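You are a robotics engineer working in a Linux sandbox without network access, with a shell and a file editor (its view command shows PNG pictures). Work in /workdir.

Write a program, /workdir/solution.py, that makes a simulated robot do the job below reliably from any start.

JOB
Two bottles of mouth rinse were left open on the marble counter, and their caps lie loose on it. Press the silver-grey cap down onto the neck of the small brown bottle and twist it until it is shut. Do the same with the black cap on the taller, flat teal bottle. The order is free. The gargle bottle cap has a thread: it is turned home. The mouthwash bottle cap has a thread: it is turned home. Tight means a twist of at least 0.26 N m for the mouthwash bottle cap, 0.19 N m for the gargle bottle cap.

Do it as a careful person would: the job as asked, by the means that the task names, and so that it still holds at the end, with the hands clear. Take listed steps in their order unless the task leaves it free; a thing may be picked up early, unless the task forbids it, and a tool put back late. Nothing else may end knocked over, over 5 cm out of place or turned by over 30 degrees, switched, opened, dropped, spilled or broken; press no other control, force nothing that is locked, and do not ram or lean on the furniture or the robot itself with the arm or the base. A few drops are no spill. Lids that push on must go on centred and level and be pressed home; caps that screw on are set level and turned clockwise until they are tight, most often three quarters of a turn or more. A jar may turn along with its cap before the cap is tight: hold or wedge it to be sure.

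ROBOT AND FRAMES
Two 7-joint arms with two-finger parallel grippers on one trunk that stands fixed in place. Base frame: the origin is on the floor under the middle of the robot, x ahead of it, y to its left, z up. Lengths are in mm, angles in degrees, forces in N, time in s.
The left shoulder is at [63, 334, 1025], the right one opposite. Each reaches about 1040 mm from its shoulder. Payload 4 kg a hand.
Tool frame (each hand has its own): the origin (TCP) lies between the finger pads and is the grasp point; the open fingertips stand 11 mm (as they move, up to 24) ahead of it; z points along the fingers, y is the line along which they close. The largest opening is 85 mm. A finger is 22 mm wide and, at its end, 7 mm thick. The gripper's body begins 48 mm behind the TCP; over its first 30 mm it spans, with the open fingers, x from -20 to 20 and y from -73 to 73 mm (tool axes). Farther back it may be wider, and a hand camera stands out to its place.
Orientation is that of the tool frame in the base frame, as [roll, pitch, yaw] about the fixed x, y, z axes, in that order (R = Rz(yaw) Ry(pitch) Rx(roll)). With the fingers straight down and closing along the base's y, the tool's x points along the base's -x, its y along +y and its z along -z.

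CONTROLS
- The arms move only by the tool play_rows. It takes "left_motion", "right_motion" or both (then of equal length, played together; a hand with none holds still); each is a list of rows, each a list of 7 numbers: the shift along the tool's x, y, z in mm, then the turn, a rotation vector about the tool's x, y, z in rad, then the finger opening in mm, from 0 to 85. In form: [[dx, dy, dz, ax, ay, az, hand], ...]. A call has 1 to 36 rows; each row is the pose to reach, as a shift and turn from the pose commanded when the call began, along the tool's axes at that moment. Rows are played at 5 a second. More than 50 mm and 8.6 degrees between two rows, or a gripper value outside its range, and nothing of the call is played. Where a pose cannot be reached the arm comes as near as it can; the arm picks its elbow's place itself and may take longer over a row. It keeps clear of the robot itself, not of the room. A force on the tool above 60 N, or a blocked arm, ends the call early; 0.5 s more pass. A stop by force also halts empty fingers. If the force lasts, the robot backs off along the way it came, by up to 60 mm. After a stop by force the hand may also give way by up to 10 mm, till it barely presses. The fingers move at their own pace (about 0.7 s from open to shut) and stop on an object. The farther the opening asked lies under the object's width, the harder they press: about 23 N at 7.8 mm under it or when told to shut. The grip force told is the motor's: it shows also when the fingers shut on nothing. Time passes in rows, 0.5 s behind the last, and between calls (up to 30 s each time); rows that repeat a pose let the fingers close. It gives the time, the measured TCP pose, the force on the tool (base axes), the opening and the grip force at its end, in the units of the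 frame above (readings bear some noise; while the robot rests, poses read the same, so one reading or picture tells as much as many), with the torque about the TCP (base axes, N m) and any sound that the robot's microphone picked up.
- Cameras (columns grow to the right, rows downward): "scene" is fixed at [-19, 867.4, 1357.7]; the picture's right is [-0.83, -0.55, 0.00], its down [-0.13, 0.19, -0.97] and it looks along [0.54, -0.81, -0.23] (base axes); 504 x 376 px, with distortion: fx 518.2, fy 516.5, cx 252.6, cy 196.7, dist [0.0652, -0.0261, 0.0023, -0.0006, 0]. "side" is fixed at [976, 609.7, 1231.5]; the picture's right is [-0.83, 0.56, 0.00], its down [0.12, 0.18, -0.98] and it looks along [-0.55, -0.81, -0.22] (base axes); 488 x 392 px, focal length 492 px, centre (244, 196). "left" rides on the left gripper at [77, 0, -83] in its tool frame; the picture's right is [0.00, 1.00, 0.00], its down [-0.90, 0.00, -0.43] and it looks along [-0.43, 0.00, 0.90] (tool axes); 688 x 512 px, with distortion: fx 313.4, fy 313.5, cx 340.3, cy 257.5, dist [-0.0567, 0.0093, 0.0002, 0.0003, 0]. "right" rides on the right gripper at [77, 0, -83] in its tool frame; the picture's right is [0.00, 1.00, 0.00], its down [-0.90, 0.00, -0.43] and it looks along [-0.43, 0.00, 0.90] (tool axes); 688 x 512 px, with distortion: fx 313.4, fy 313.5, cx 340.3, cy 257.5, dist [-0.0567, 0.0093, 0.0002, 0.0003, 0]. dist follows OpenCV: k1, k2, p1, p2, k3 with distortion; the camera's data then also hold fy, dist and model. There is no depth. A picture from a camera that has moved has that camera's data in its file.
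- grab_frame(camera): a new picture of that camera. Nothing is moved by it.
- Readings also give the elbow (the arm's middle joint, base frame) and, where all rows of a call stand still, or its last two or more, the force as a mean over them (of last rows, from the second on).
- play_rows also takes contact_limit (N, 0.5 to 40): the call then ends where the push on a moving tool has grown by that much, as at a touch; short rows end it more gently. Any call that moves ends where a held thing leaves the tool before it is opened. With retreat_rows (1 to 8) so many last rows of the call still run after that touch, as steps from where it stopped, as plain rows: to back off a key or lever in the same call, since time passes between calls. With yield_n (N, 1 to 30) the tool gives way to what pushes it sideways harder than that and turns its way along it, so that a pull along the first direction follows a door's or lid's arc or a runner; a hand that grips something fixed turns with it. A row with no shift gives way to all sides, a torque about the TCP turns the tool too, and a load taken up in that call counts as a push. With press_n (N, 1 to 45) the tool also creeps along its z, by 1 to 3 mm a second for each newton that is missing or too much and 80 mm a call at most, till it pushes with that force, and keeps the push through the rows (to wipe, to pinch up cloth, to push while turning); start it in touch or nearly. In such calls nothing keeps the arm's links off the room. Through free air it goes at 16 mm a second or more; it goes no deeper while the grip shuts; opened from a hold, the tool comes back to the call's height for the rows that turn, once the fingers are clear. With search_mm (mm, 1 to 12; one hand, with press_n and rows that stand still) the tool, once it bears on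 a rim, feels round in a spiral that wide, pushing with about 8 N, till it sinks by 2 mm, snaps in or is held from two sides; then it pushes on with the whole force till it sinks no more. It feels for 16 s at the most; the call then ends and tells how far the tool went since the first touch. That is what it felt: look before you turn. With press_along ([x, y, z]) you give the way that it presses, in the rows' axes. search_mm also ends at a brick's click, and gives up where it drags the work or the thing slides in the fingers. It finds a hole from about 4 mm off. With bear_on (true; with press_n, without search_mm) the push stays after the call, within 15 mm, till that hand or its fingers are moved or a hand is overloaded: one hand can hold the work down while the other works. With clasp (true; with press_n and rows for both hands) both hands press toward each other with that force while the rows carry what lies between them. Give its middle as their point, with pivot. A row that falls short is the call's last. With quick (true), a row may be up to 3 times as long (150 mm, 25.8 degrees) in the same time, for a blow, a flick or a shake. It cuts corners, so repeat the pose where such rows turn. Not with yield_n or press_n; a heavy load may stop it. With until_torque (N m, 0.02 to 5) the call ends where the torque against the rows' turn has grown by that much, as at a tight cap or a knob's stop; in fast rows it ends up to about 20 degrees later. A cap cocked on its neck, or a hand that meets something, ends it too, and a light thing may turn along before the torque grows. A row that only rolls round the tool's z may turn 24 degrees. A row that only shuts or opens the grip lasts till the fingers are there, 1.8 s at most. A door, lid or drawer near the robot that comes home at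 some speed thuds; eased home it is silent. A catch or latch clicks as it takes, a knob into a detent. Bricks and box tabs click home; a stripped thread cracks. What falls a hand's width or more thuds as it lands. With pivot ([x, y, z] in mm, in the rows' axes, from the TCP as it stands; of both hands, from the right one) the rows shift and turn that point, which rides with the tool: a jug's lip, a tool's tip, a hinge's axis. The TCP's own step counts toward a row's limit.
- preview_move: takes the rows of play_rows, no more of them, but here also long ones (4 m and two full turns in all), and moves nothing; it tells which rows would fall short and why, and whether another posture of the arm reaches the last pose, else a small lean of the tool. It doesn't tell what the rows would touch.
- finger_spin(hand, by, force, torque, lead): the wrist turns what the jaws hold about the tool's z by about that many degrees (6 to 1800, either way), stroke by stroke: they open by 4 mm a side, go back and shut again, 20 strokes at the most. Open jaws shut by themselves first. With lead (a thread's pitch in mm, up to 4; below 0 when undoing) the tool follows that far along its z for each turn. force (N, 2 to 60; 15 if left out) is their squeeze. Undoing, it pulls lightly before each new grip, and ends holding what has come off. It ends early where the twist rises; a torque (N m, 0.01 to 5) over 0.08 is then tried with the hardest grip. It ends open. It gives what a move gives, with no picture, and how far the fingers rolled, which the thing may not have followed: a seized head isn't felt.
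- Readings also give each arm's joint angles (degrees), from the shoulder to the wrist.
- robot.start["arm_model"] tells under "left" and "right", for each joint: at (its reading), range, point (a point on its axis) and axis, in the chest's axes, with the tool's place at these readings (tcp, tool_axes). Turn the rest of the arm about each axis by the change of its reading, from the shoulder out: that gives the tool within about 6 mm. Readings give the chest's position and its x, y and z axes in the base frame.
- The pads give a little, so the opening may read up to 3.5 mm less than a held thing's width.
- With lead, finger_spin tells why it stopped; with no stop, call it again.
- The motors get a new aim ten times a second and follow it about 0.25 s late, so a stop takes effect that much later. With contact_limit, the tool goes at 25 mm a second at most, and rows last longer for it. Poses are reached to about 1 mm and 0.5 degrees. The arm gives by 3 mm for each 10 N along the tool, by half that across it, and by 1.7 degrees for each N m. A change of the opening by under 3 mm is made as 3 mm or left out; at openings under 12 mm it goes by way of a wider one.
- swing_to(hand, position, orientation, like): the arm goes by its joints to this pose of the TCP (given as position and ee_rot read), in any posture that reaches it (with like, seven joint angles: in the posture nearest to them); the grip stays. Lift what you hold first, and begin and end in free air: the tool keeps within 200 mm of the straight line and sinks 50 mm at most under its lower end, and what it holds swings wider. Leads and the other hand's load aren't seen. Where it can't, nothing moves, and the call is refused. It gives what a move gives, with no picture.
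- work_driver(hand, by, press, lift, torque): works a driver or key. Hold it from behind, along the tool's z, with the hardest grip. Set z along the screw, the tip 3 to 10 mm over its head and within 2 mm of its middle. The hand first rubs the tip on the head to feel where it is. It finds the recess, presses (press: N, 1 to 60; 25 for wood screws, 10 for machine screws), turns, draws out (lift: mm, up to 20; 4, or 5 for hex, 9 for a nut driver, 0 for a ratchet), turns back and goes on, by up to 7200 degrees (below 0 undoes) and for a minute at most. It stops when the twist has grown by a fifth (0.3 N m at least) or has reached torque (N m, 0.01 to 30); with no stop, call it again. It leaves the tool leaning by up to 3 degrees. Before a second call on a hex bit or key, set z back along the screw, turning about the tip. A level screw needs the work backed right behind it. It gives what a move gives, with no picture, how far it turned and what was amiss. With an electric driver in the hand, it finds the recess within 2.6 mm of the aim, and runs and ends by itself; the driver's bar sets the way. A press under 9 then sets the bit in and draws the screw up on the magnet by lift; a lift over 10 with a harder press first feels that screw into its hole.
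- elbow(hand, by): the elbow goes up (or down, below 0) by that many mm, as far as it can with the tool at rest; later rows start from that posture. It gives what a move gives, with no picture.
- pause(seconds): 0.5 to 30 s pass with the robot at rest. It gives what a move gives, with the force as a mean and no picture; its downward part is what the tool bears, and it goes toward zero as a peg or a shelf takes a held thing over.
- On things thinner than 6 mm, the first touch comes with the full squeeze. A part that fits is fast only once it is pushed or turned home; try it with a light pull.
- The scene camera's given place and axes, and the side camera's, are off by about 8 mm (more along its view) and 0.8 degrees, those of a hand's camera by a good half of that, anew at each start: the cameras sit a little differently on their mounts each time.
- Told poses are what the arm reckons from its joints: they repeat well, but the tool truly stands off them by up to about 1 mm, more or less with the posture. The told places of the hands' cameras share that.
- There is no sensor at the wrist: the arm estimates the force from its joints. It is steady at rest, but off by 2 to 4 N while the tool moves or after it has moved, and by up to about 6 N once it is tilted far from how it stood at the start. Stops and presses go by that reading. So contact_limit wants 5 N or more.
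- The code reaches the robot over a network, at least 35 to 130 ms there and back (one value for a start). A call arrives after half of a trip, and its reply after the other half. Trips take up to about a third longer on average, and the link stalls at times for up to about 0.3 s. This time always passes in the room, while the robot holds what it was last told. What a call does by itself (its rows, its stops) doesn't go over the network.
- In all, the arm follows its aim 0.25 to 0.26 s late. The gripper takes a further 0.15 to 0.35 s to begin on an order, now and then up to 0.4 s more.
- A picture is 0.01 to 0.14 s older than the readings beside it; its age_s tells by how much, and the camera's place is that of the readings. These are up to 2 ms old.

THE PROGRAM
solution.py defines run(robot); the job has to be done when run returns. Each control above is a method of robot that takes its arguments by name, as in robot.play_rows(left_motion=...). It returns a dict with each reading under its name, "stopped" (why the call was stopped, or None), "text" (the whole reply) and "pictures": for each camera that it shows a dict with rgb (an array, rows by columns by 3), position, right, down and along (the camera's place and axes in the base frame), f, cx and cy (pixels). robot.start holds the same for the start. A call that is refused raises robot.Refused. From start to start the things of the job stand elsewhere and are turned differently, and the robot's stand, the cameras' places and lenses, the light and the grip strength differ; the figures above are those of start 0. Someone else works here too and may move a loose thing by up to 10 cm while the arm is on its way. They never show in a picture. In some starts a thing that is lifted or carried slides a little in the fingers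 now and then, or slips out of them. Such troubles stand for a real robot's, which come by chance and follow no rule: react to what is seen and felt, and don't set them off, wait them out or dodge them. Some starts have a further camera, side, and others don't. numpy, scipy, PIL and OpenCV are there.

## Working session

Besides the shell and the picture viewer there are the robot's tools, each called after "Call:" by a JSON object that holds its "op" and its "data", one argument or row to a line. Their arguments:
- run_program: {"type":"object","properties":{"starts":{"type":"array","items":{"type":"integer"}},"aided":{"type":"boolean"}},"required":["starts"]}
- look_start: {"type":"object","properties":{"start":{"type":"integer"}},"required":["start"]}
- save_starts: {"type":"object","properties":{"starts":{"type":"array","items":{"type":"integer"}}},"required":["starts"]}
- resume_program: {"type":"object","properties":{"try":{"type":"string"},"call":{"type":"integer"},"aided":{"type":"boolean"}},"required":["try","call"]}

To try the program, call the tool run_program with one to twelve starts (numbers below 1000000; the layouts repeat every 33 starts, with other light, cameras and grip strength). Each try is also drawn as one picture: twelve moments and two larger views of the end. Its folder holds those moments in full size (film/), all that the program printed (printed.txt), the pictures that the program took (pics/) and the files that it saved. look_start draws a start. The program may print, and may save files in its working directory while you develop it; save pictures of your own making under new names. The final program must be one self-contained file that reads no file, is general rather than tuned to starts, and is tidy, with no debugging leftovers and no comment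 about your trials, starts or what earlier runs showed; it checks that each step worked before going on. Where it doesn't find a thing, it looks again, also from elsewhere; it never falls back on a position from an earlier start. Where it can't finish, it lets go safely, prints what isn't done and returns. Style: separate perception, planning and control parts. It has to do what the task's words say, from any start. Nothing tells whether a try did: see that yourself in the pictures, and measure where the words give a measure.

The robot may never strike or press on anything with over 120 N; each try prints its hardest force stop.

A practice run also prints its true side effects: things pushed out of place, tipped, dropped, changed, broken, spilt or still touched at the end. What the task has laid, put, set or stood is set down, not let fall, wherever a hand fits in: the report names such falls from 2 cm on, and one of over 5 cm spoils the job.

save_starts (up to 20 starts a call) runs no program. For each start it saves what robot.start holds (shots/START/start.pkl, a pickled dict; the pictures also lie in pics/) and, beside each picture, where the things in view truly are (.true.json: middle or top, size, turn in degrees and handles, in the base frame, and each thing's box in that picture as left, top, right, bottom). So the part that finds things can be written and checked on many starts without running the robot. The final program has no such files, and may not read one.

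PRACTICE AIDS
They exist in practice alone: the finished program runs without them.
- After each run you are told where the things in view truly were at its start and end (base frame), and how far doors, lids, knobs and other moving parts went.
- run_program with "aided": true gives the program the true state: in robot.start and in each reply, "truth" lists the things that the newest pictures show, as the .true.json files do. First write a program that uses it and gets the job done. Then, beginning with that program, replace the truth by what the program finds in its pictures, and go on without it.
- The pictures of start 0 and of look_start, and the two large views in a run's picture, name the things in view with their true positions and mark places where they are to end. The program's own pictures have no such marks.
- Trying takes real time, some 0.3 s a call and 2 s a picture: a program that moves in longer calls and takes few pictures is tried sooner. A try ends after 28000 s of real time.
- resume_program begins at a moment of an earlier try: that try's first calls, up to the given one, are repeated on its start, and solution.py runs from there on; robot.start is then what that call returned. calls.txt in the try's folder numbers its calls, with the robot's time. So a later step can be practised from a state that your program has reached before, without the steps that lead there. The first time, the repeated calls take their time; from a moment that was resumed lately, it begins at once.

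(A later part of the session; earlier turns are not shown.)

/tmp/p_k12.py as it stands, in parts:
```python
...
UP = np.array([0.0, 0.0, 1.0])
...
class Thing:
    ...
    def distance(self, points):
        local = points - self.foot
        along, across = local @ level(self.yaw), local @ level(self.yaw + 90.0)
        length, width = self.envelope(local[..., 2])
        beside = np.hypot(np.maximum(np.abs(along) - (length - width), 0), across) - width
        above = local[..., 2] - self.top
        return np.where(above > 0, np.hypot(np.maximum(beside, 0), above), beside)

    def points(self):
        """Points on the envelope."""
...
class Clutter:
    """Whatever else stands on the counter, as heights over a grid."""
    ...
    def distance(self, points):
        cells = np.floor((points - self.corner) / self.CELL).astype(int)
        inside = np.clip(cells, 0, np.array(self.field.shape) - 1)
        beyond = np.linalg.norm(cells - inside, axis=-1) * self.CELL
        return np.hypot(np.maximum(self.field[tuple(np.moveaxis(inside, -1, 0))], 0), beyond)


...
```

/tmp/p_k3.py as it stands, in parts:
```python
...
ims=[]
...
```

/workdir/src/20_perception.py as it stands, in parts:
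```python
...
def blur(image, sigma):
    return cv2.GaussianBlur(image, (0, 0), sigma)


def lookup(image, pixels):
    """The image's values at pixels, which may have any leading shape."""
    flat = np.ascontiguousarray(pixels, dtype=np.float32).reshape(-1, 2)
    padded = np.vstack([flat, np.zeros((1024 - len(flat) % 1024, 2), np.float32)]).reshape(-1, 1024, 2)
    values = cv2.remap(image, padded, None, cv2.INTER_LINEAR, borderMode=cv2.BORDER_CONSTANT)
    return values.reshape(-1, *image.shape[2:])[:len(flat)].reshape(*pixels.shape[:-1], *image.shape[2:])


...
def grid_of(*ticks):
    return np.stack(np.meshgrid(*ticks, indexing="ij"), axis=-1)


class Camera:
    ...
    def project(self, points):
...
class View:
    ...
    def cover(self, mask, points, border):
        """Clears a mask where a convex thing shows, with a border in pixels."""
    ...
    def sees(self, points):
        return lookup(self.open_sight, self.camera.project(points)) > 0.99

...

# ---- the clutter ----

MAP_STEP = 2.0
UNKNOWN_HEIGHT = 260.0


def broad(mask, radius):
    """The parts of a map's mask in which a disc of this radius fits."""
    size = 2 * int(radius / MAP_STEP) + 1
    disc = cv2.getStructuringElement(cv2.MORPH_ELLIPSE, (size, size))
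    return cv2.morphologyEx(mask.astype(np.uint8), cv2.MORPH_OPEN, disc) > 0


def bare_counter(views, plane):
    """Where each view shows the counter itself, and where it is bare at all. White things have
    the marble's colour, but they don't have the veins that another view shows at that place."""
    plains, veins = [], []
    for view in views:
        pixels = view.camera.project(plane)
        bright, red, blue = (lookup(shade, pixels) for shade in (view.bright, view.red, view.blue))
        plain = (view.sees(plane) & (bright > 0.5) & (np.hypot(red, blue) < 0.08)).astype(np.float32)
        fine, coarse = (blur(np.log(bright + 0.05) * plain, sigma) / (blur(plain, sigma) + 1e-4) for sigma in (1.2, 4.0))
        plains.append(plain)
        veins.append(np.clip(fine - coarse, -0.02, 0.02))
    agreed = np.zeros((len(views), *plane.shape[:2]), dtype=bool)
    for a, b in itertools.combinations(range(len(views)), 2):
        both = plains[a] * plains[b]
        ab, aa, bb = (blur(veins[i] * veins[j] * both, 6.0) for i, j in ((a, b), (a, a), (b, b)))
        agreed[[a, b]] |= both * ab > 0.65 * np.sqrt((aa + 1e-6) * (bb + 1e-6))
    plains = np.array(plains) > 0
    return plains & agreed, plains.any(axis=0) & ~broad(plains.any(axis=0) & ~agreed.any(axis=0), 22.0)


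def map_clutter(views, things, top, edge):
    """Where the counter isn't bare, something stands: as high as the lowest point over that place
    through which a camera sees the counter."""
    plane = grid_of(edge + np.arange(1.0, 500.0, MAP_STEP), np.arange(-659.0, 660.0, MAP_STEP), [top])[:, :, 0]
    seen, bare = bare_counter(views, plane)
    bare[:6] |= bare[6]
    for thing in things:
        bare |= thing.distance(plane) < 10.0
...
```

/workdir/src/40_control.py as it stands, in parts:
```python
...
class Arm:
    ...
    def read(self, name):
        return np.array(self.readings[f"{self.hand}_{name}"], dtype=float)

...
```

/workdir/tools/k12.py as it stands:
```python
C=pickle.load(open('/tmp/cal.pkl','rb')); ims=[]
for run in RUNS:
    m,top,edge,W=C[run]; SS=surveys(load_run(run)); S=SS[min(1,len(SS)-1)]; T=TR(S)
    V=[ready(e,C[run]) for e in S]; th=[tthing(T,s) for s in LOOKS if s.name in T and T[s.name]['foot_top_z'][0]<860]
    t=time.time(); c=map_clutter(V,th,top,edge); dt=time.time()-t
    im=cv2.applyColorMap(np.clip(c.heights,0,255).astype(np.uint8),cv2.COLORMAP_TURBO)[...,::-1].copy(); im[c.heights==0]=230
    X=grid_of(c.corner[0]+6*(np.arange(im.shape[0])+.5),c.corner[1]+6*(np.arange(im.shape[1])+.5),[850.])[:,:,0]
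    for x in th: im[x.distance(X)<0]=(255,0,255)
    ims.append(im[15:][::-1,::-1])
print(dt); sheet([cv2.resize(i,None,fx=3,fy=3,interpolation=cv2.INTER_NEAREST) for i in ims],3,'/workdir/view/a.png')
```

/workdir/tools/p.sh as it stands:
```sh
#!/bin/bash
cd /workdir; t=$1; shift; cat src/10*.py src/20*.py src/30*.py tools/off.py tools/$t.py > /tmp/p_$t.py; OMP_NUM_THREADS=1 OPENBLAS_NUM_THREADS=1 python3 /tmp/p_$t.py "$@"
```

View /workdir/view/a.png

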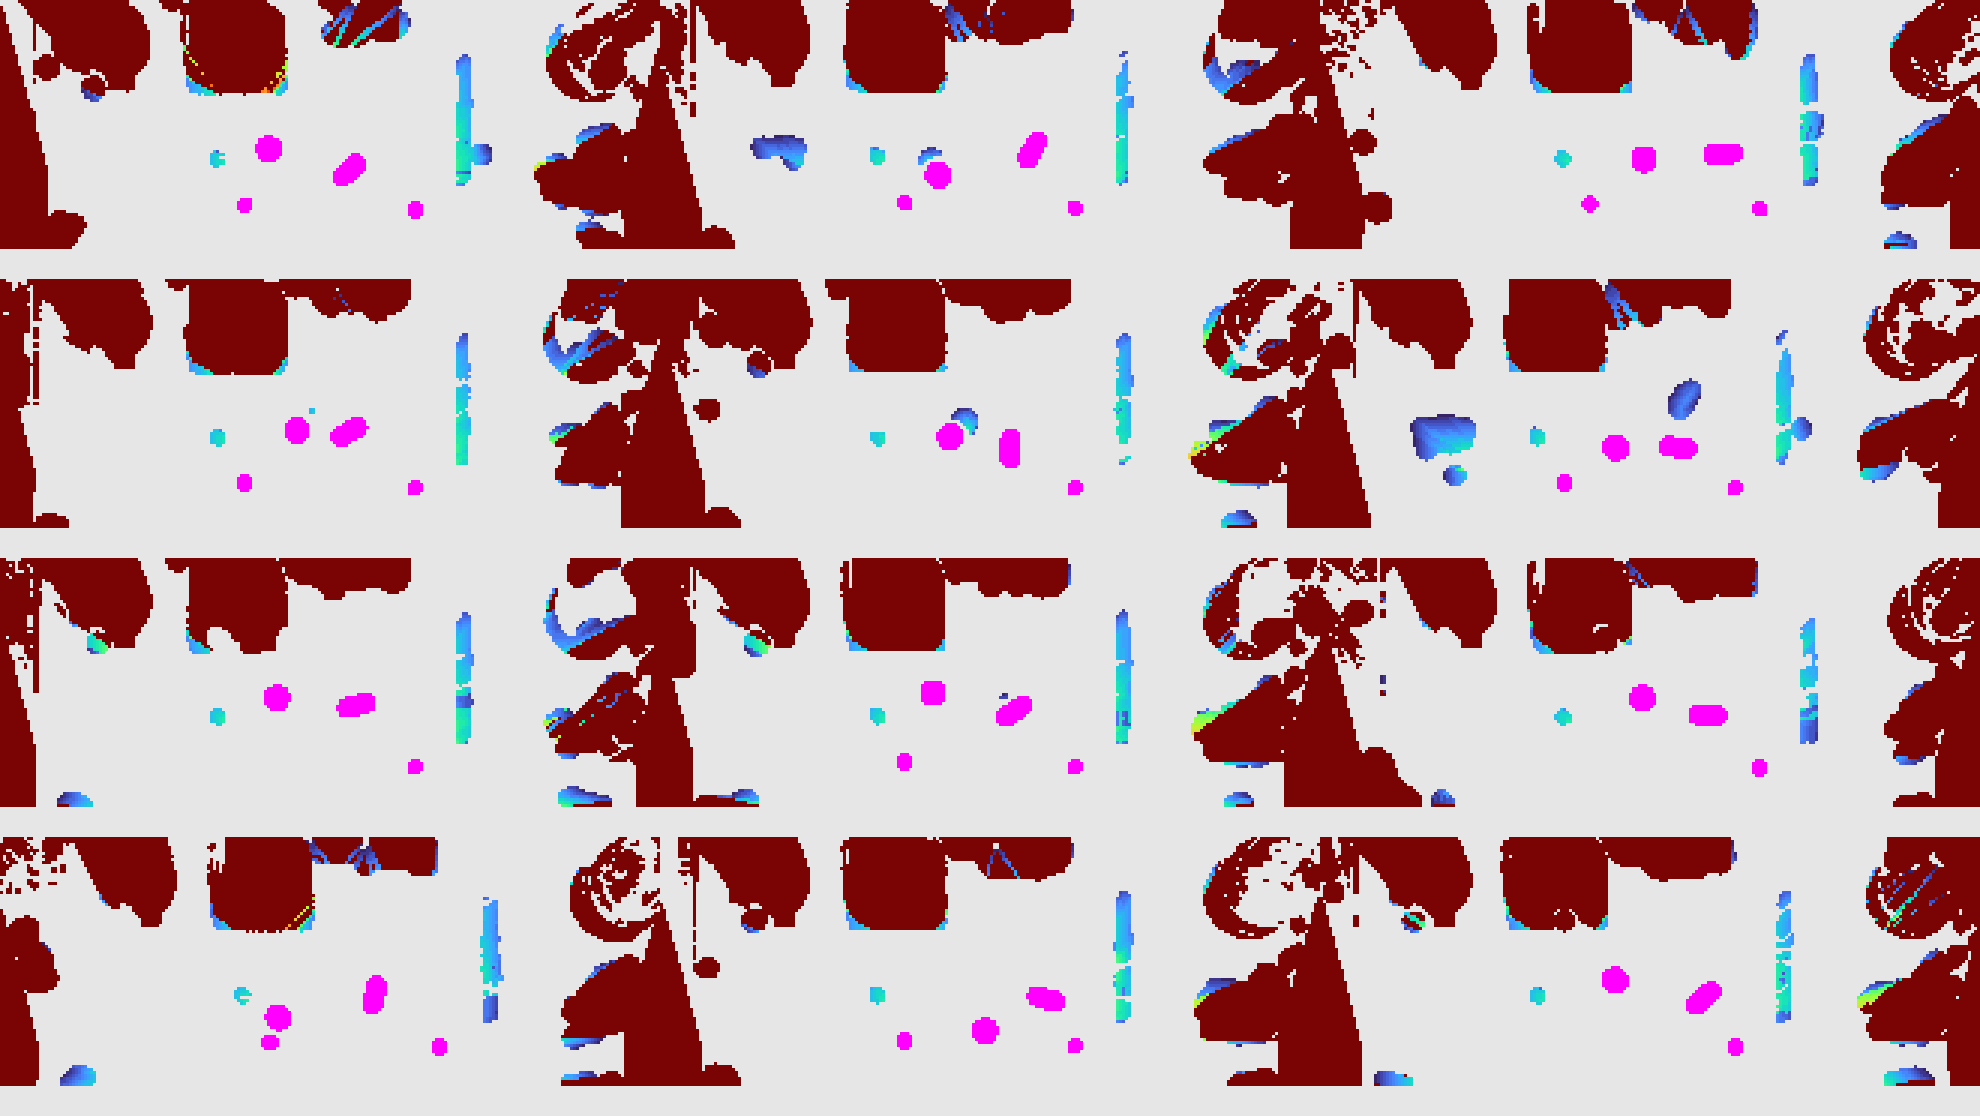

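```bash
cd /workdir && python3 - <<'EOF'
s=open('src/20_perception.py').read()
a=s.index("def broad(mask")
s=s[:a]+'''def disc(radius):
    size = 2 * int(radius / MAP_STEP) + 1
    return cv2.getStructuringElement(cv2.MORPH_ELLIPSE, (size, size))


def broad(mask, radius, border):
    """The parts of a map's mask in which a disc of this radius fits, with a border round them."""
    return cv2.dilate(cv2.erode(mask.astype(np.uint8), disc(radius)), disc(radius + border)) > 0


def matching_veins(views, plane, plains):
    """Where each view shows the same veins on the counter as some other view."""
    veins, plains = [], plains.astype(np.float32)
    for view, plain in zip(views, plains):
        shade = np.log(lookup(view.bright, view.camera.project(plane)) + 0.05) * plain
        fine, coarse = (blur(shade, sigma) / (blur(plain, sigma) + 1e-4) for sigma in (1.2, 4.0))
        veins.append(np.clip(fine - coarse, -0.02, 0.02))
    agreed = np.zeros(plains.shape, dtype=bool)
    for a, b in itertools.combinations(range(len(views)), 2):
        both = plains[a] * plains[b]
        ab, aa, bb = (blur(veins[i] * veins[j] * both, 6.0) for i, j in ((a, b), (a, a), (b, b)))
        agreed[[a, b]] |= both * ab > 0.65 * np.sqrt((aa + 1e-6) * (bb + 1e-6))
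    return agreed


def survey_plane(views, things, plane):
    """For each view: where it has the plane in sight, where the things of the job hide it, and
    where it shows the marble's colour."""
    masks = []
    for view in views:
        pixels, free = view.camera.project(plane), np.ones_like(view.open_sight)
        for thing in things:
            view.cover(free, thing.points(), 4)
        bright, red, blue, free = (lookup(image, pixels) for image in (view.bright, view.red, view.blue, free))
        shown = view.sees(plane)
        masks.append((shown, shown & (free < 1), shown & (free >= 1) & (bright > 0.5) & (np.hypot(red, blue) < 0.08)))
    return np.swapaxes(masks, 0, 1)


def map_clutter(views, things, top, edge):
    """Where most views show another colour than the marble's, something stands, as high as the
    lowest point through which a camera sees the counter. White things show by lacking its veins."""
    plane = grid_of(edge + np.arange(1.0, 500.0, MAP_STEP), np.arange(-659.0, 660.0, MAP_STEP), [top])[:, :, 0]
    shown, hidden, plains = survey_plane(views, things, plane)
    agreed = matching_veins(views, plane, plains)
    coloured = (shown & ~hidden & ~plains).sum(axis=0) > 2.5 * plains.sum(axis=0) + 0.4 * hidden.sum(axis=0)
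    coloured[:6] = False
    unknown = ~agreed.any(axis=0) & (hidden.sum(axis=0) < 2) & ~coloured
    spacing = int(Clutter.CELL / MAP_STEP)
    cells = np.s_[1::spacing, 1::spacing]
    heights = UNKNOWN_HEIGHT * broad(coloured, 4.0, 2.0)[cells]
    for view, bare in zip(views, agreed.astype(np.float32)):
        eye = view.camera.position
        for height in np.arange(Clutter.CELL, min(UNKNOWN_HEIGHT, eye[2] - top - 40), Clutter.CELL):
            hits = eye + (plane[cells] + height * UP - eye) * (eye[2] - top) / (eye[2] - top - height)
            clear = lookup(bare, ((hits - plane[0, 0]) / MAP_STEP)[..., 1::-1]) > 0.99
            heights[clear] = np.minimum(heights[clear], height)
    heights[broad(unknown, 28.0, 30.0)[cells]] = UNKNOWN_HEIGHT
    for thing in things:
        heights[thing.distance(plane[cells]) < 8.0] = 0.0
    front = 25
    return Clutter(plane[0, 0] - (1 + front * Clutter.CELL, 1, 0), np.pad(heights, ((front, 0), (0, 0))))
'''
open('src/20_perception.py','w').write(s)
t=open('tools/k12.py').read()
t=t.replace("    ims.append(","    for n in T:\n        if n.startswith(('developer bottle','hair roller','roller')) and 'size' in T[n] and T[n]['size'][0]>25:\n            d=np.hypot(*(X[...,:2]-T[n]['centre'][:2]).transpose(2,0,1)); im[abs(d-T[n]['size'][0]/2)<3]=(0,0,0)\n    ims.append(")
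t=t.replace("print(dt)","print(dt,list(T))")
open('tools/k12.py','w').write(t)
EOF
tools/p.sh k12
```

```text
1.2422378063201904 ['gargle bottle', 'mouthwash bottle', 'developer bottle pump', 'gargle bottle cap', 'heated roller', 'developer bottle', 'mouthwash bottle cap', 'face towel', 'straightener arm', 'roller case button', 'gargling cup', 'roller case lid', 'heated roller case', 'facial steamer switch', 'facial steamer', 'wax warmer dial', 'wax warmer lid', 'towel warmer button', 'wax warmer', 'hair straightener', 'cold cream jar', 'straightener heat switch', 'kettle lid', 'face wash tube lid']
```

View /workdir/view/a.png

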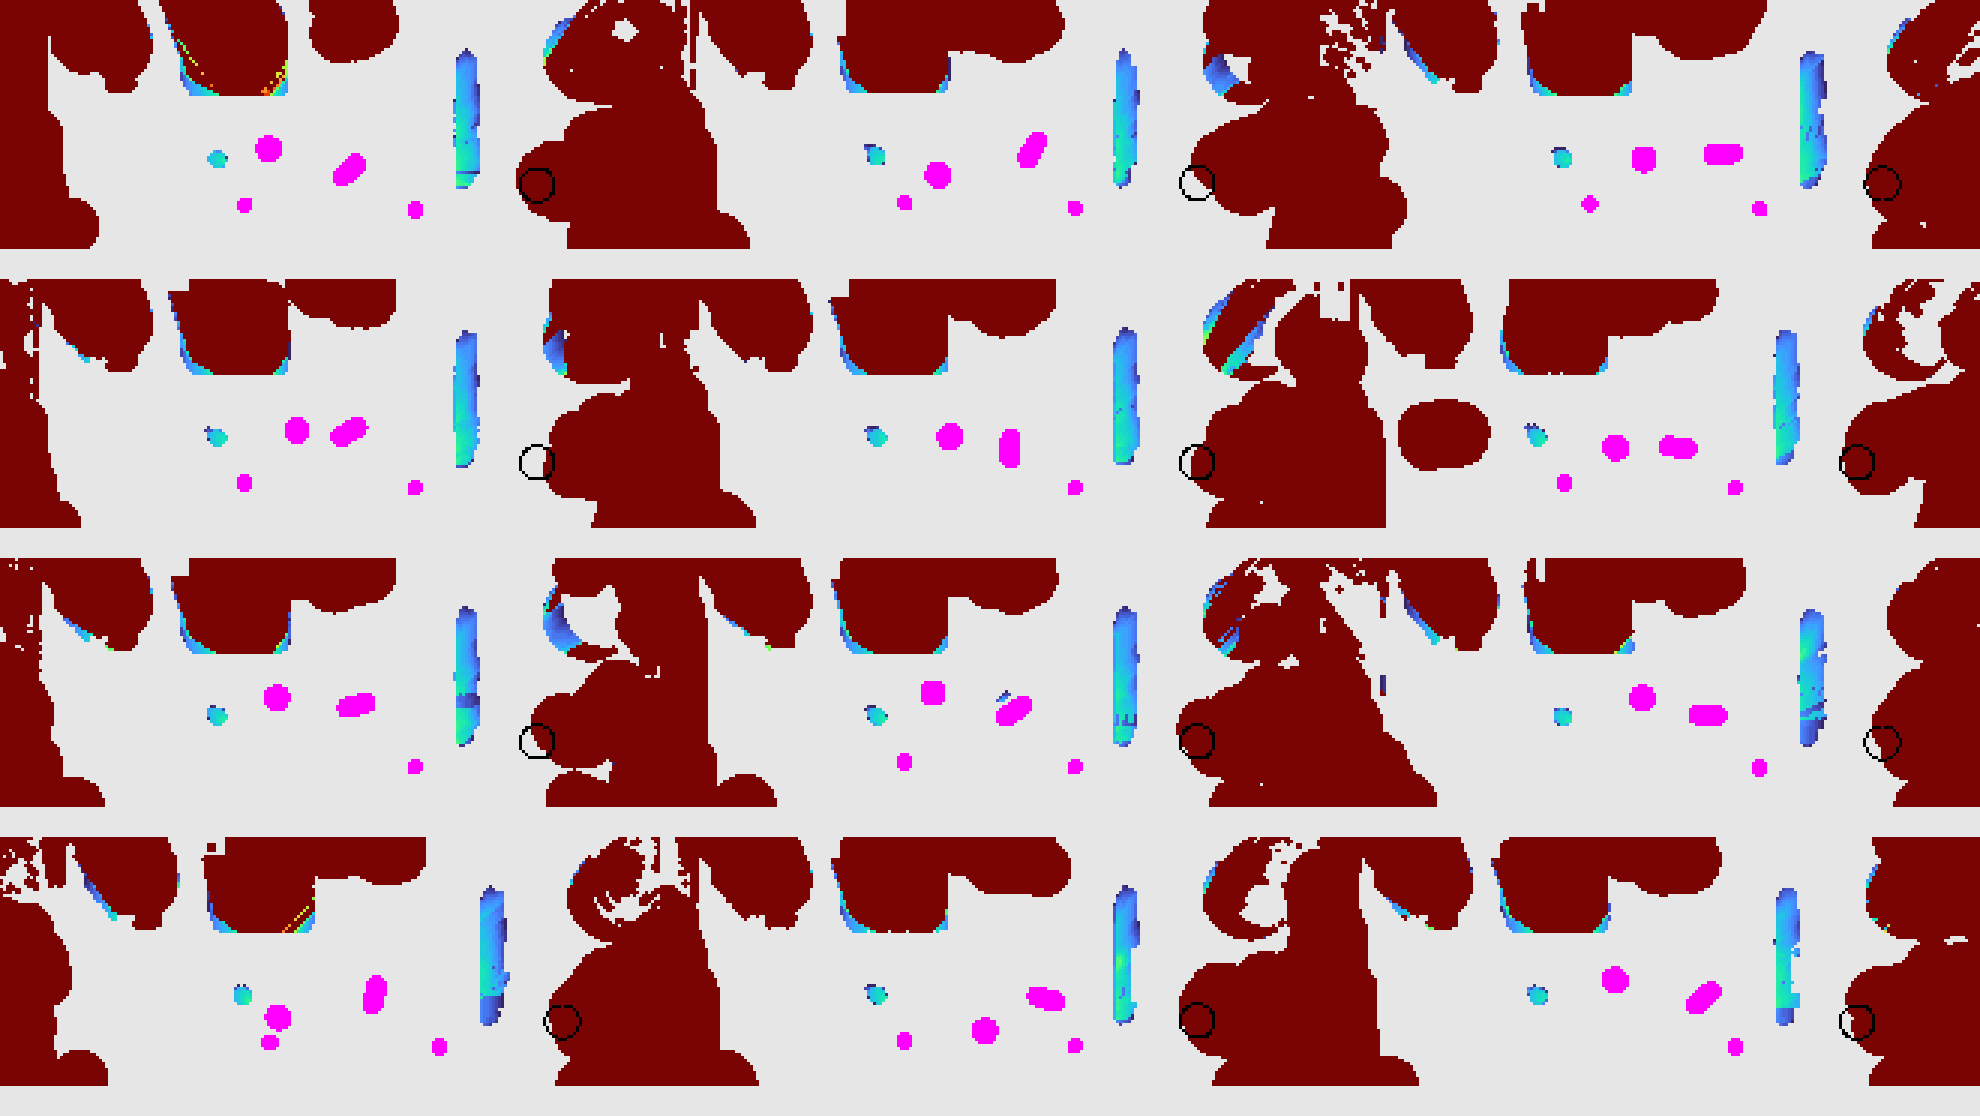

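```bash
cd /workdir && python3 - <<'EOF'
s=open('src/20_perception.py').read()
a=s.index("# ---- the clutter ----")
s=s[:a]+'''# ---- the clutter ----

MAP_STEP = 2.0
UNKNOWN_HEIGHT = 260.0
WORK_DEPTH, WORK_FLANK = 370.0, 180.0      # the work area: from the edge, and beside the things


def survey_plane(views, things, plane):
    """For each view: where it has the plane in sight, where the things of the job hide it, and
    where it shows the marble's colour."""
    masks = []
    for view in views:
        pixels, free = view.camera.project(plane), np.ones_like(view.open_sight)
        for thing in things:
            view.cover(free, thing.points(), 4)
        bright, red, blue, free = (lookup(image, pixels) for image in (view.bright, view.red, view.blue, free))
        shown, plain = view.sees(plane), (bright > 0.5) & (np.hypot(red, blue) < 0.08)
        masks.append((shown, shown & (free < 0.99), shown & (free >= 0.99) & plain))
    return np.swapaxes(masks, 0, 1)


def map_clutter(views, things, top, edge, flanks):
    """Where most views show another colour than the marble's, something stands, as high as the
    lowest point through which a camera sees the counter. White things don't show that way, so
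    all that lies outside the work area counts as taken."""
    plane = grid_of(edge + np.arange(1.0, 500.0, MAP_STEP), np.arange(-659.0, 660.0, MAP_STEP), [top])[:, :, 0]
    shown, hidden, plain = survey_plane(views, things, plane)
    coloured = (shown & ~hidden & ~plain).sum(axis=0) > 2.5 * plain.sum(axis=0) + 0.4 * hidden.sum(axis=0)
    coloured &= plane[..., 0] > edge + 12
    for thing in things:
        coloured &= thing.distance(plane) > 10.0
    coloured = ndimage.binary_dilation(ndimage.binary_erosion(coloured, iterations=4), iterations=5)
    spacing = int(Clutter.CELL / MAP_STEP)
    feet, taken = plane[1::spacing, 1::spacing], coloured[1::spacing, 1::spacing]
    heights = UNKNOWN_HEIGHT * taken
    for view, bare in zip(views, (plain & ~coloured).astype(np.float32)):
        eye = view.camera.position
        for height in np.arange(Clutter.CELL, min(UNKNOWN_HEIGHT, eye[2] - top - 40), Clutter.CELL):
            hits = eye + (feet + height * UP - eye) * (eye[2] - top) / (eye[2] - top - height)
            clear = lookup(bare, ((hits - plane[0, 0]) / MAP_STEP)[..., 1::-1]) > 0.99
            heights[clear] = np.minimum(heights[clear], height)
    heights = ndimage.maximum_filter(heights, 5) * taken
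    outside = (feet[..., 0] > edge + WORK_DEPTH) | (feet[..., 1] < flanks[0]) | (feet[..., 1] > flanks[1])
    heights[outside] = UNKNOWN_HEIGHT
    front = 25
    return Clutter(plane[0, 0] - (1 + front * Clutter.CELL, 1, 0), np.pad(heights, ((front, 0), (0, 0))))
'''
open('src/20_perception.py','w').write(s)
t=open('tools/k12.py').read()
t=t.replace("map_clutter(V,th,top,edge)","map_clutter(V,th,top,edge,T['developer bottle']['centre'][1]+245+np.array([-180,520]))").replace("'hair roller','roller'","'heated roller',").replace("T[n]['size'][0]>25","75>T[n]['size'][0]>25").replace(",list(T))",")")
open('tools/k12.py','w').write(t)
EOF
tools/p.sh k12
```

```text
0.6853671073913574
```

View /workdir/view/a.png

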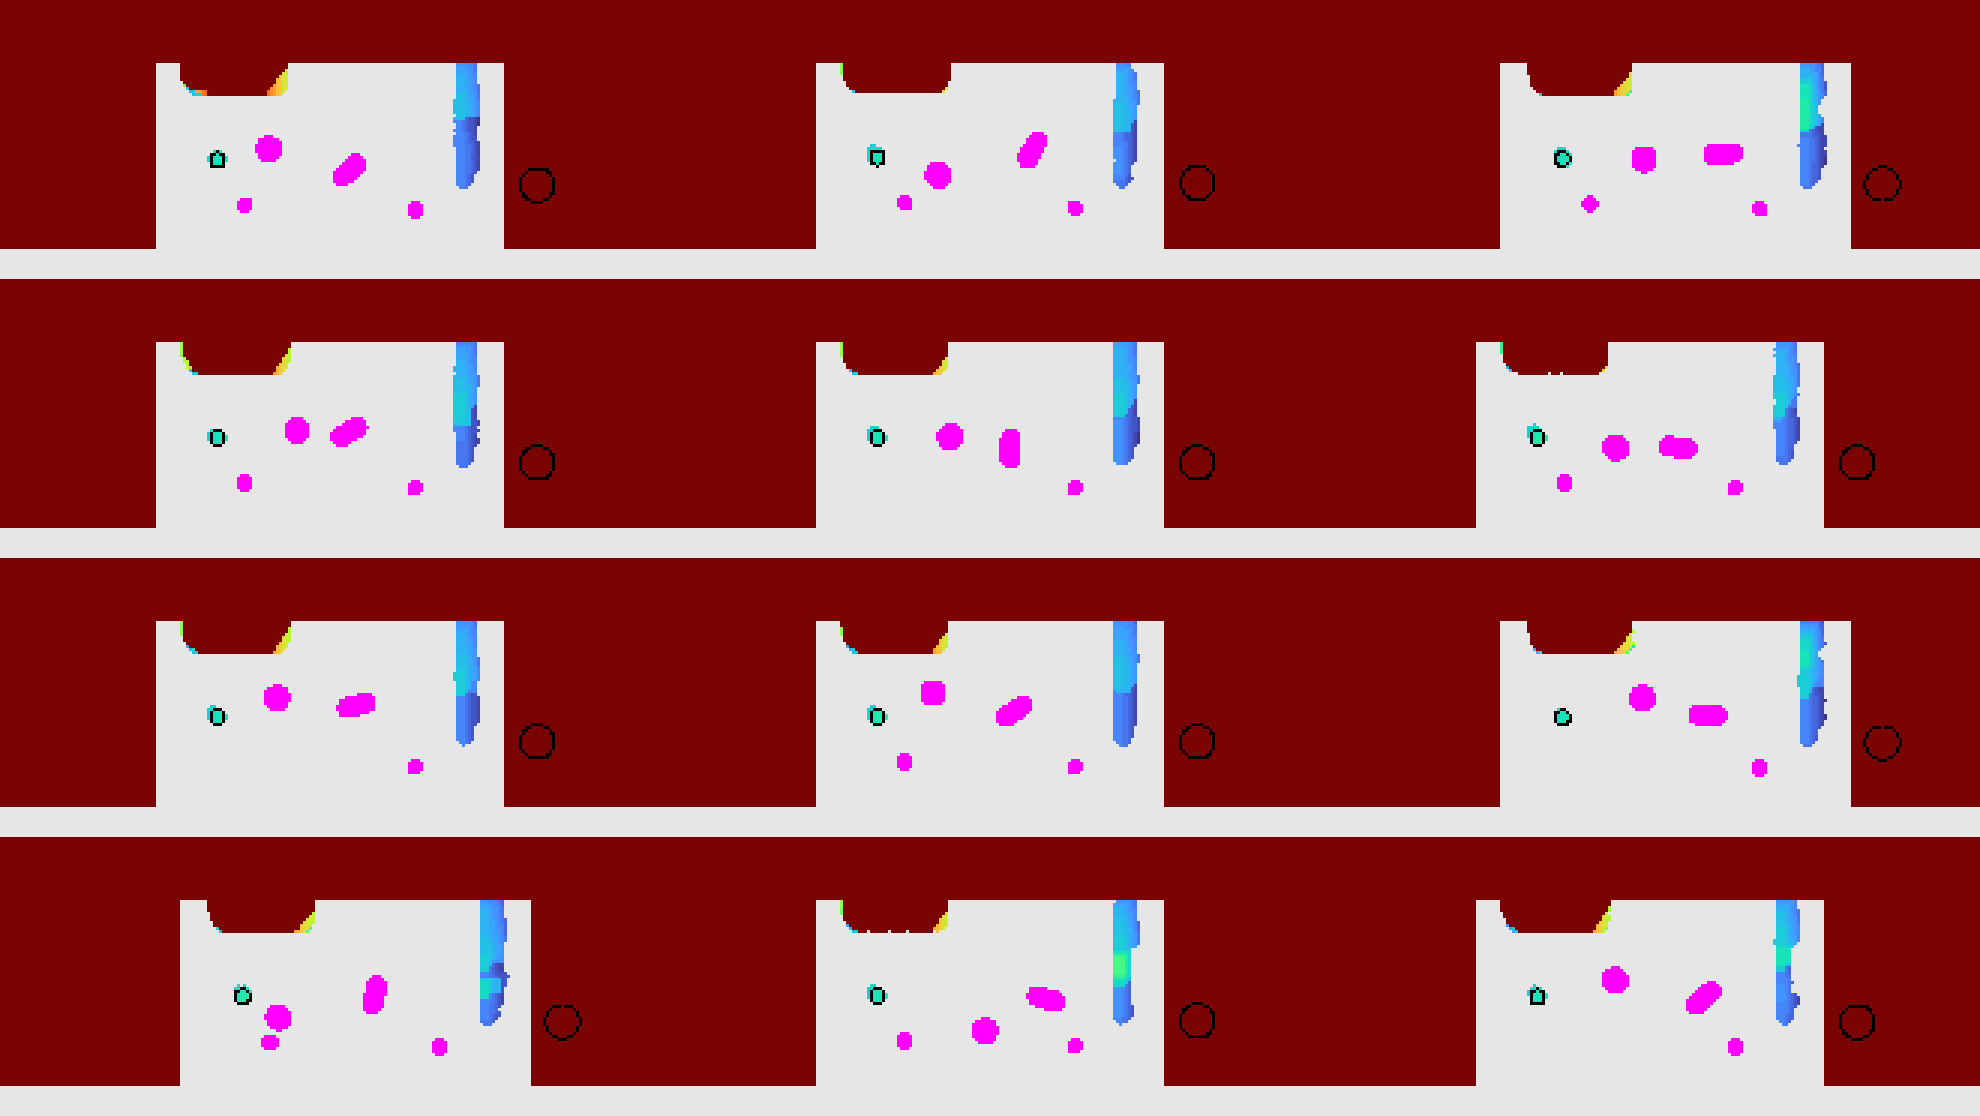

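```bash
cd /workdir; sed -i 's/WORK_DEPTH, WORK_FLANK = 370.0/WORK_DEPTH, WORK_FLANK = 350.0/' src/20_perception.py; cat tools/slide.py; python3 tools/slide.py 012_start3 012_start4 012_start7 012_start8 012_start9 2>&1 | cut -c1-260 | head -70; grep -h -A12 'screw_on' runs/012_start6/log.txt | grep -v PIC | cut -c1-330 | head -24
```

```text
import sys; sys.path.insert(0,'/workdir/tools')
from geo import *
np.set_printoptions(precision=0,suppress=True,linewidth=200)
for run in sys.argv[1:]:
    print(run); line=''
    for e in shots(run):
        h=e['cam']; st=e['state']; w=st[h+'_gripper_width']
        if st[h+'_gripper_force']<10 or 'screw' in e['tag']: 
            if line: print('  ',line); line=''
            continue
        n='gargle bottle' if w>48 else 'mouthwash bottle' if w>38 else None
        p=np.array(st[h+'_position']); R=rpy(st[h+'_ee_rot'])
        c=[t for t in e['truth'] if (t['name']==n if n else t['name'].endswith('bottle cap'))]
        if not c: continue
        t=min(c,key=lambda t:np.linalg.norm(t['centre']-p)); 
        line+=f" {e['n']}:{t['name'][0] if n else 'C'}{(t['centre']-p)@R}t{t['tilt']}"
012_start3
    40:g[-2. -1.  7.]t0 43:g[-3.  0.  7.]t0 46:g[-3.  0.  7.]t0
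    53:g[-2.  0.  8.]t0
    71:C[-0.  0. 16.]t1 74:C[-1.  0. 16.]t0 77:C[-1. -1. 16.]t0
    104:g[-2.  0.  7.]t0 107:g[-2. -0.  8.]t0 110:g[-2.  0.  7.]t0
    156:m[-38.  -0.  16.]t1 159:m[-38.   0.  16.]t1 162:m[-38.  -0.  16.]t0
    170:m[-37.  -1.  16.]t0
    188:C[ 0.  0. 16.]t0 191:C[ 0. -0. 16.]t0 194:C[ 1.  0. 16.]t0
    222:m[-35.  -0.  14.]t1 225:m[-34.  -0.  14.]t0 228:m[-34.  -0.  14.]t1
012_start4
    73:g[-3.  0.  7.]t0 76:g[-3.  1.  7.]t0 79:g[-2.  0.  6.]t0
    86:g[-3. -0.  7.]t0
    104:C[-1.  0. 16.]t0 107:C[-1.  0. 16.]t0 110:C[-0. -0. 16.]t0
    135:g[-2.  0.  6.]t0 138:g[-14.   0.  -7.]t0 141:g[-14.   0.  -7.]t0
    187:C[-0.  0. 17.]t1 190:C[ 0.  0. 17.]t1 193:C[ 0.  1. 17.]t0
    239:m[-37.   0.  18.]t0 242:m[-42.  -0.  19.]t1 245:m[-42.  -1.  19.]t1
    253:m[-32.  -1.  16.]t0
    271:C[ 0. -0. 15.]t1 274:C[ 0. -0. 15.]t1 277:C[ 0. -0. 16.]t1
    301:m[-32.   0.  15.]t0 304:m[-32.  -0.  15.]t0 307:m[-32.  -0.  15.]t0
012_start7
    73:g[-15.  -0.   9.]t1 76:g[-15.   0.   9.]t0 79:g[-14.   0.   9.]t0
    86:g[-15.  -0.  10.]t0
    104:C[ 1. -1. 16.]t0 107:C[ 1. -1. 16.]t0 110:C[ 1. -1. 16.]t0
    138:g[-15.  -1.   9.]t1 141:g[-16.  -1.   9.]t0 144:g[-15.  -1.   9.]t0
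    190:m[-38.  -1.  16.]t1 193:m[-38.  -1.  15.]t1 196:m[-38.  -2.  16.]t1
    203:m[-38.  -1.  17.]t0
    221:C[ 1.  0. 16.]t1 224:C[ 1. -1. 16.]t0 227:C[ 1. -0. 16.]t0
    251:m[-37.  -2.  17.]t0 254:m[-38.  -3.  17.]t0 257:m[-38.  -3.  17.]t0
012_start8
    73:g[-2.  0.  6.]t0 76:g[-2. -0.  6.]t0 79:g[-2.  0.  5.]t0
    86:g[-2. -0.  6.]t0
    104:C[ 0. -0. 15.]t0 107:C[-0.  0. 15.]t1 110:C[ 1.  0. 15.]t1
    135:g[-2. -0.  6.]t0 138:g[-1. -0.  7.]t0 141:g[-2. -0.  6.]t0
    187:m[-43.  -0.  26.]t1 190:m[-44.  -0.  26.]t0 193:m[-43.  -0.  26.]t1 196:m[-43.  -0.  26.]t0
    242:m[-37.   0.  16.]t0 245:m[-38.   0.  16.]t0 248:m[-37.   0.  17.]t1
    256:m[-38.   0.  16.]t0
    270:m[-32.  -0.  14.]t1
    316:m[-38.  -0.  16.]t0 319:m[-37.   0.  16.]t0 322:m[-37.  -0.  17.]t0
    329:m[-37.   1.  16.]t0
    347:C[-1. -1. 16.]t0 350:C[-0. -0. 16.]t1 353:C[-0. -0. 16.]t1
    378:m[-37.  -0.  16.]t0 381:m[-37.   0.  16.]t0 384:m[-37.  -0.  16.]t0
    430:m[-38.   0.  40.]t1 433:m[-38.  -0.  40.]t1 436:m[-37.   0.  40.]t0 439:m[-38.   0.  40.]t1
012_start9
    40:g[-2.  1.  6.]t0 43:g[-2.  2.  6.]t0 46:g[-2.  1.  6.]t0
    54:g[-2.  2.  7.]t0
    72:C[ 1. -1. 17.]t0 75:C[ 0. -0. 16.]t0 78:C[ 0. -0. 16.]t0
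    102:g[-2.  2.  7.]t0 105:g[-2.  1.  7.]t0 108:g[-2.  1.  7.]t0
    154:m[-38.   0.  17.]t0 157:m[-37.   0.  16.]t0 160:m[-38.   0.  17.]t0
    168:m[-38.  -0.  17.]t0
    186:C[ 0. -1. 15.]t2 189:C[ 0. -0. 15.]t2 192:C[ 0. -1. 14.]t2
    217:m[-38.   0.  16.]t0 220:m[-54.   1.   1.]t2 223:m[-54.   0.   0.]t2
80 119s screw_on/centre_cap l  p [ 614.9   36.8 1006.7] F [ 0.4  2.3 -0.5] Mz -0.06 w 33.6 j [ 21  50 -21  39  16  93 -25] 
83 124s screw_on l {'press_n': 8.0} p [614.8  37.4 987.4] F [-1.1  0.9  7.8] Mz 0.02 w 33.6 j [ 21  50 -21  43  16  89 -25] 
86 128s screw_on l {'press_n': 8.0} p [615.6  37.8 986.5] F [1.3 0.7 7.8] Mz 0.02 w 33.6 j [ 16  52 -38  43  29  91  69] 
89 133s screw_on l {'contact_limit': 12.0} p [615.7  38.  988.8] F [ 3.6  3.7 -5.4] Mz 0.09 w 33.6 j [ 16  52 -37  42  29  92  69] 
92 136s screw_on l {'press_n': 4} p [615.5  38.  986.2] F [2.2 2.1 4.2] Mz 0.07 w 33.6 j [ 16  52 -37  43  29  91  69] 
93 164s screw_on l  p [616.5  37.1 985.2] F [ 0.3 -0.5  0.7] Mz -0.06 w 49.1 j [ 22  51 -19  41  15  91  16] ['fingers rolled: 155.0', 'strokes: 4', 'stopped: the twist at the wrist rose to the torque asked for']
96 166s screw_on/set_fingers l  p [616.5  37.1 985.1] F [ 0.3 -0.5  0.7] Mz -0.06 w 62.4 j [ 22  51 -19  41  15  91  16] 
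97 168s screw_on l  p [ 616.2   37.3 1007.1] F [-0.2 -0.4  0.6] Mz -0.05 w 62.4 j [ 22  50 -19  37  15  94  16] 
98 168s withdraw/set_fingers l  p [ 616.2   37.7 1006.5] F [-0.2 -0.4  0.5] Mz -0.05 w 62.4 j [ 22  50 -19  37  15  94  16] 
99 172s withdraw/follow l  p [ 499.8  319.8 1179.5] F [-0.1  1.5 -0.7] Mz -0.49 w 62.4 j [-12 -10 -11 104  -3  46   1] 
100 173s withdraw/swing l  p [ 499.8  319.5 1179.5] F [-1.3  1.3 -2.1] Mz -0.46 w 62.4 j [-11 -10 -11 104  -3  46   1] 
101 174s withdraw/set_fingers l  p [ 499.9  319.3 1180.4] F [-2.   2.1 -1.9] Mz -0.56 w 85.3 j [-11 -10 -11 104  -3  46   1] 
102 175s carry r  p [608.1  41.  914.8] F [0.7 1.8 0.1] Mz -0.5 w 52.1 j [ 61  57   2  97 -77 -71  25] 
105 180s carry r  p [782.7  17.3 915.1] F [-0.1  1.7  1.5] Mz -0.43 w 52.1 j [ 48  66   6  71 -77 -58  41] 
108 183s carry/set_down r {'contact_limit': 10.0} p [782.9  17.4 907.1] F [0.7 1.  2.8] Mz -0.3 w 52.1 j [ 48  67   6  71 -76 -58  40] 
111 186s carry/set_down/set_fingers r  p [782.9  17.4 907.3] F [0.9 1.1 3.7] Mz -0.32 w 63.2 j [ 48  67   6  71 -76 -58  40] 
112 187s carry/set_down r  p [782.8  17.4 906.7] F [0.6 0.8 2.8] Mz -0.27 w 63.2 j [ 48  67   6  71 -77 -58  40] 
--
248 392s screw_on r {'press_n': 8.0} p [ 615.9 -119.7 1068.8] F [2.8 1.2 8.5] Mz 0.09 w 34.0 j [ 16  43 -14  41   9  97 -45] 
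251 397s screw_on r {'press_n': 8.0} p [ 615.9 -119.7 1067.5] F [ 1.2  2.7 10. ] Mz 0.02 w 34.0 j [  23   42    6   41   -4   97 -138] 
254 401s screw_on r {'contact_limit': 12.0} p [ 616.8 -120.1 1069.8] F [ 0.7  1.6 -8.7] Mz -0.09 w 34.0 j [  23   42    7   40   -4   98 -138] 
257 404s screw_on r {'press_n': 4} p [ 616.2 -119.1 1067.4] F [-0.6  0.9  5. ] Mz -0.04 w 34.0 j [  23   42    7   41   -4   97 -138] 
258 432s screw_on r  p [ 615.4 -120.1 1065.6] F [0.5 2.9 0.8] Mz 0.03 w 50.4 j [ 20  42   0  42   0  96 -78] ['fingers rolled: 164.0', 'strokes: 3', 'stopped: the twist at the wrist rose to the torque asked for']
261 434s screw_on/set_fingers r  p [ 615.3 -120.1 1065.7] F [0.5 2.8 0.8] Mz 0.03 w 62.4 j [ 20  42   0  42   0  96 -78] 
```

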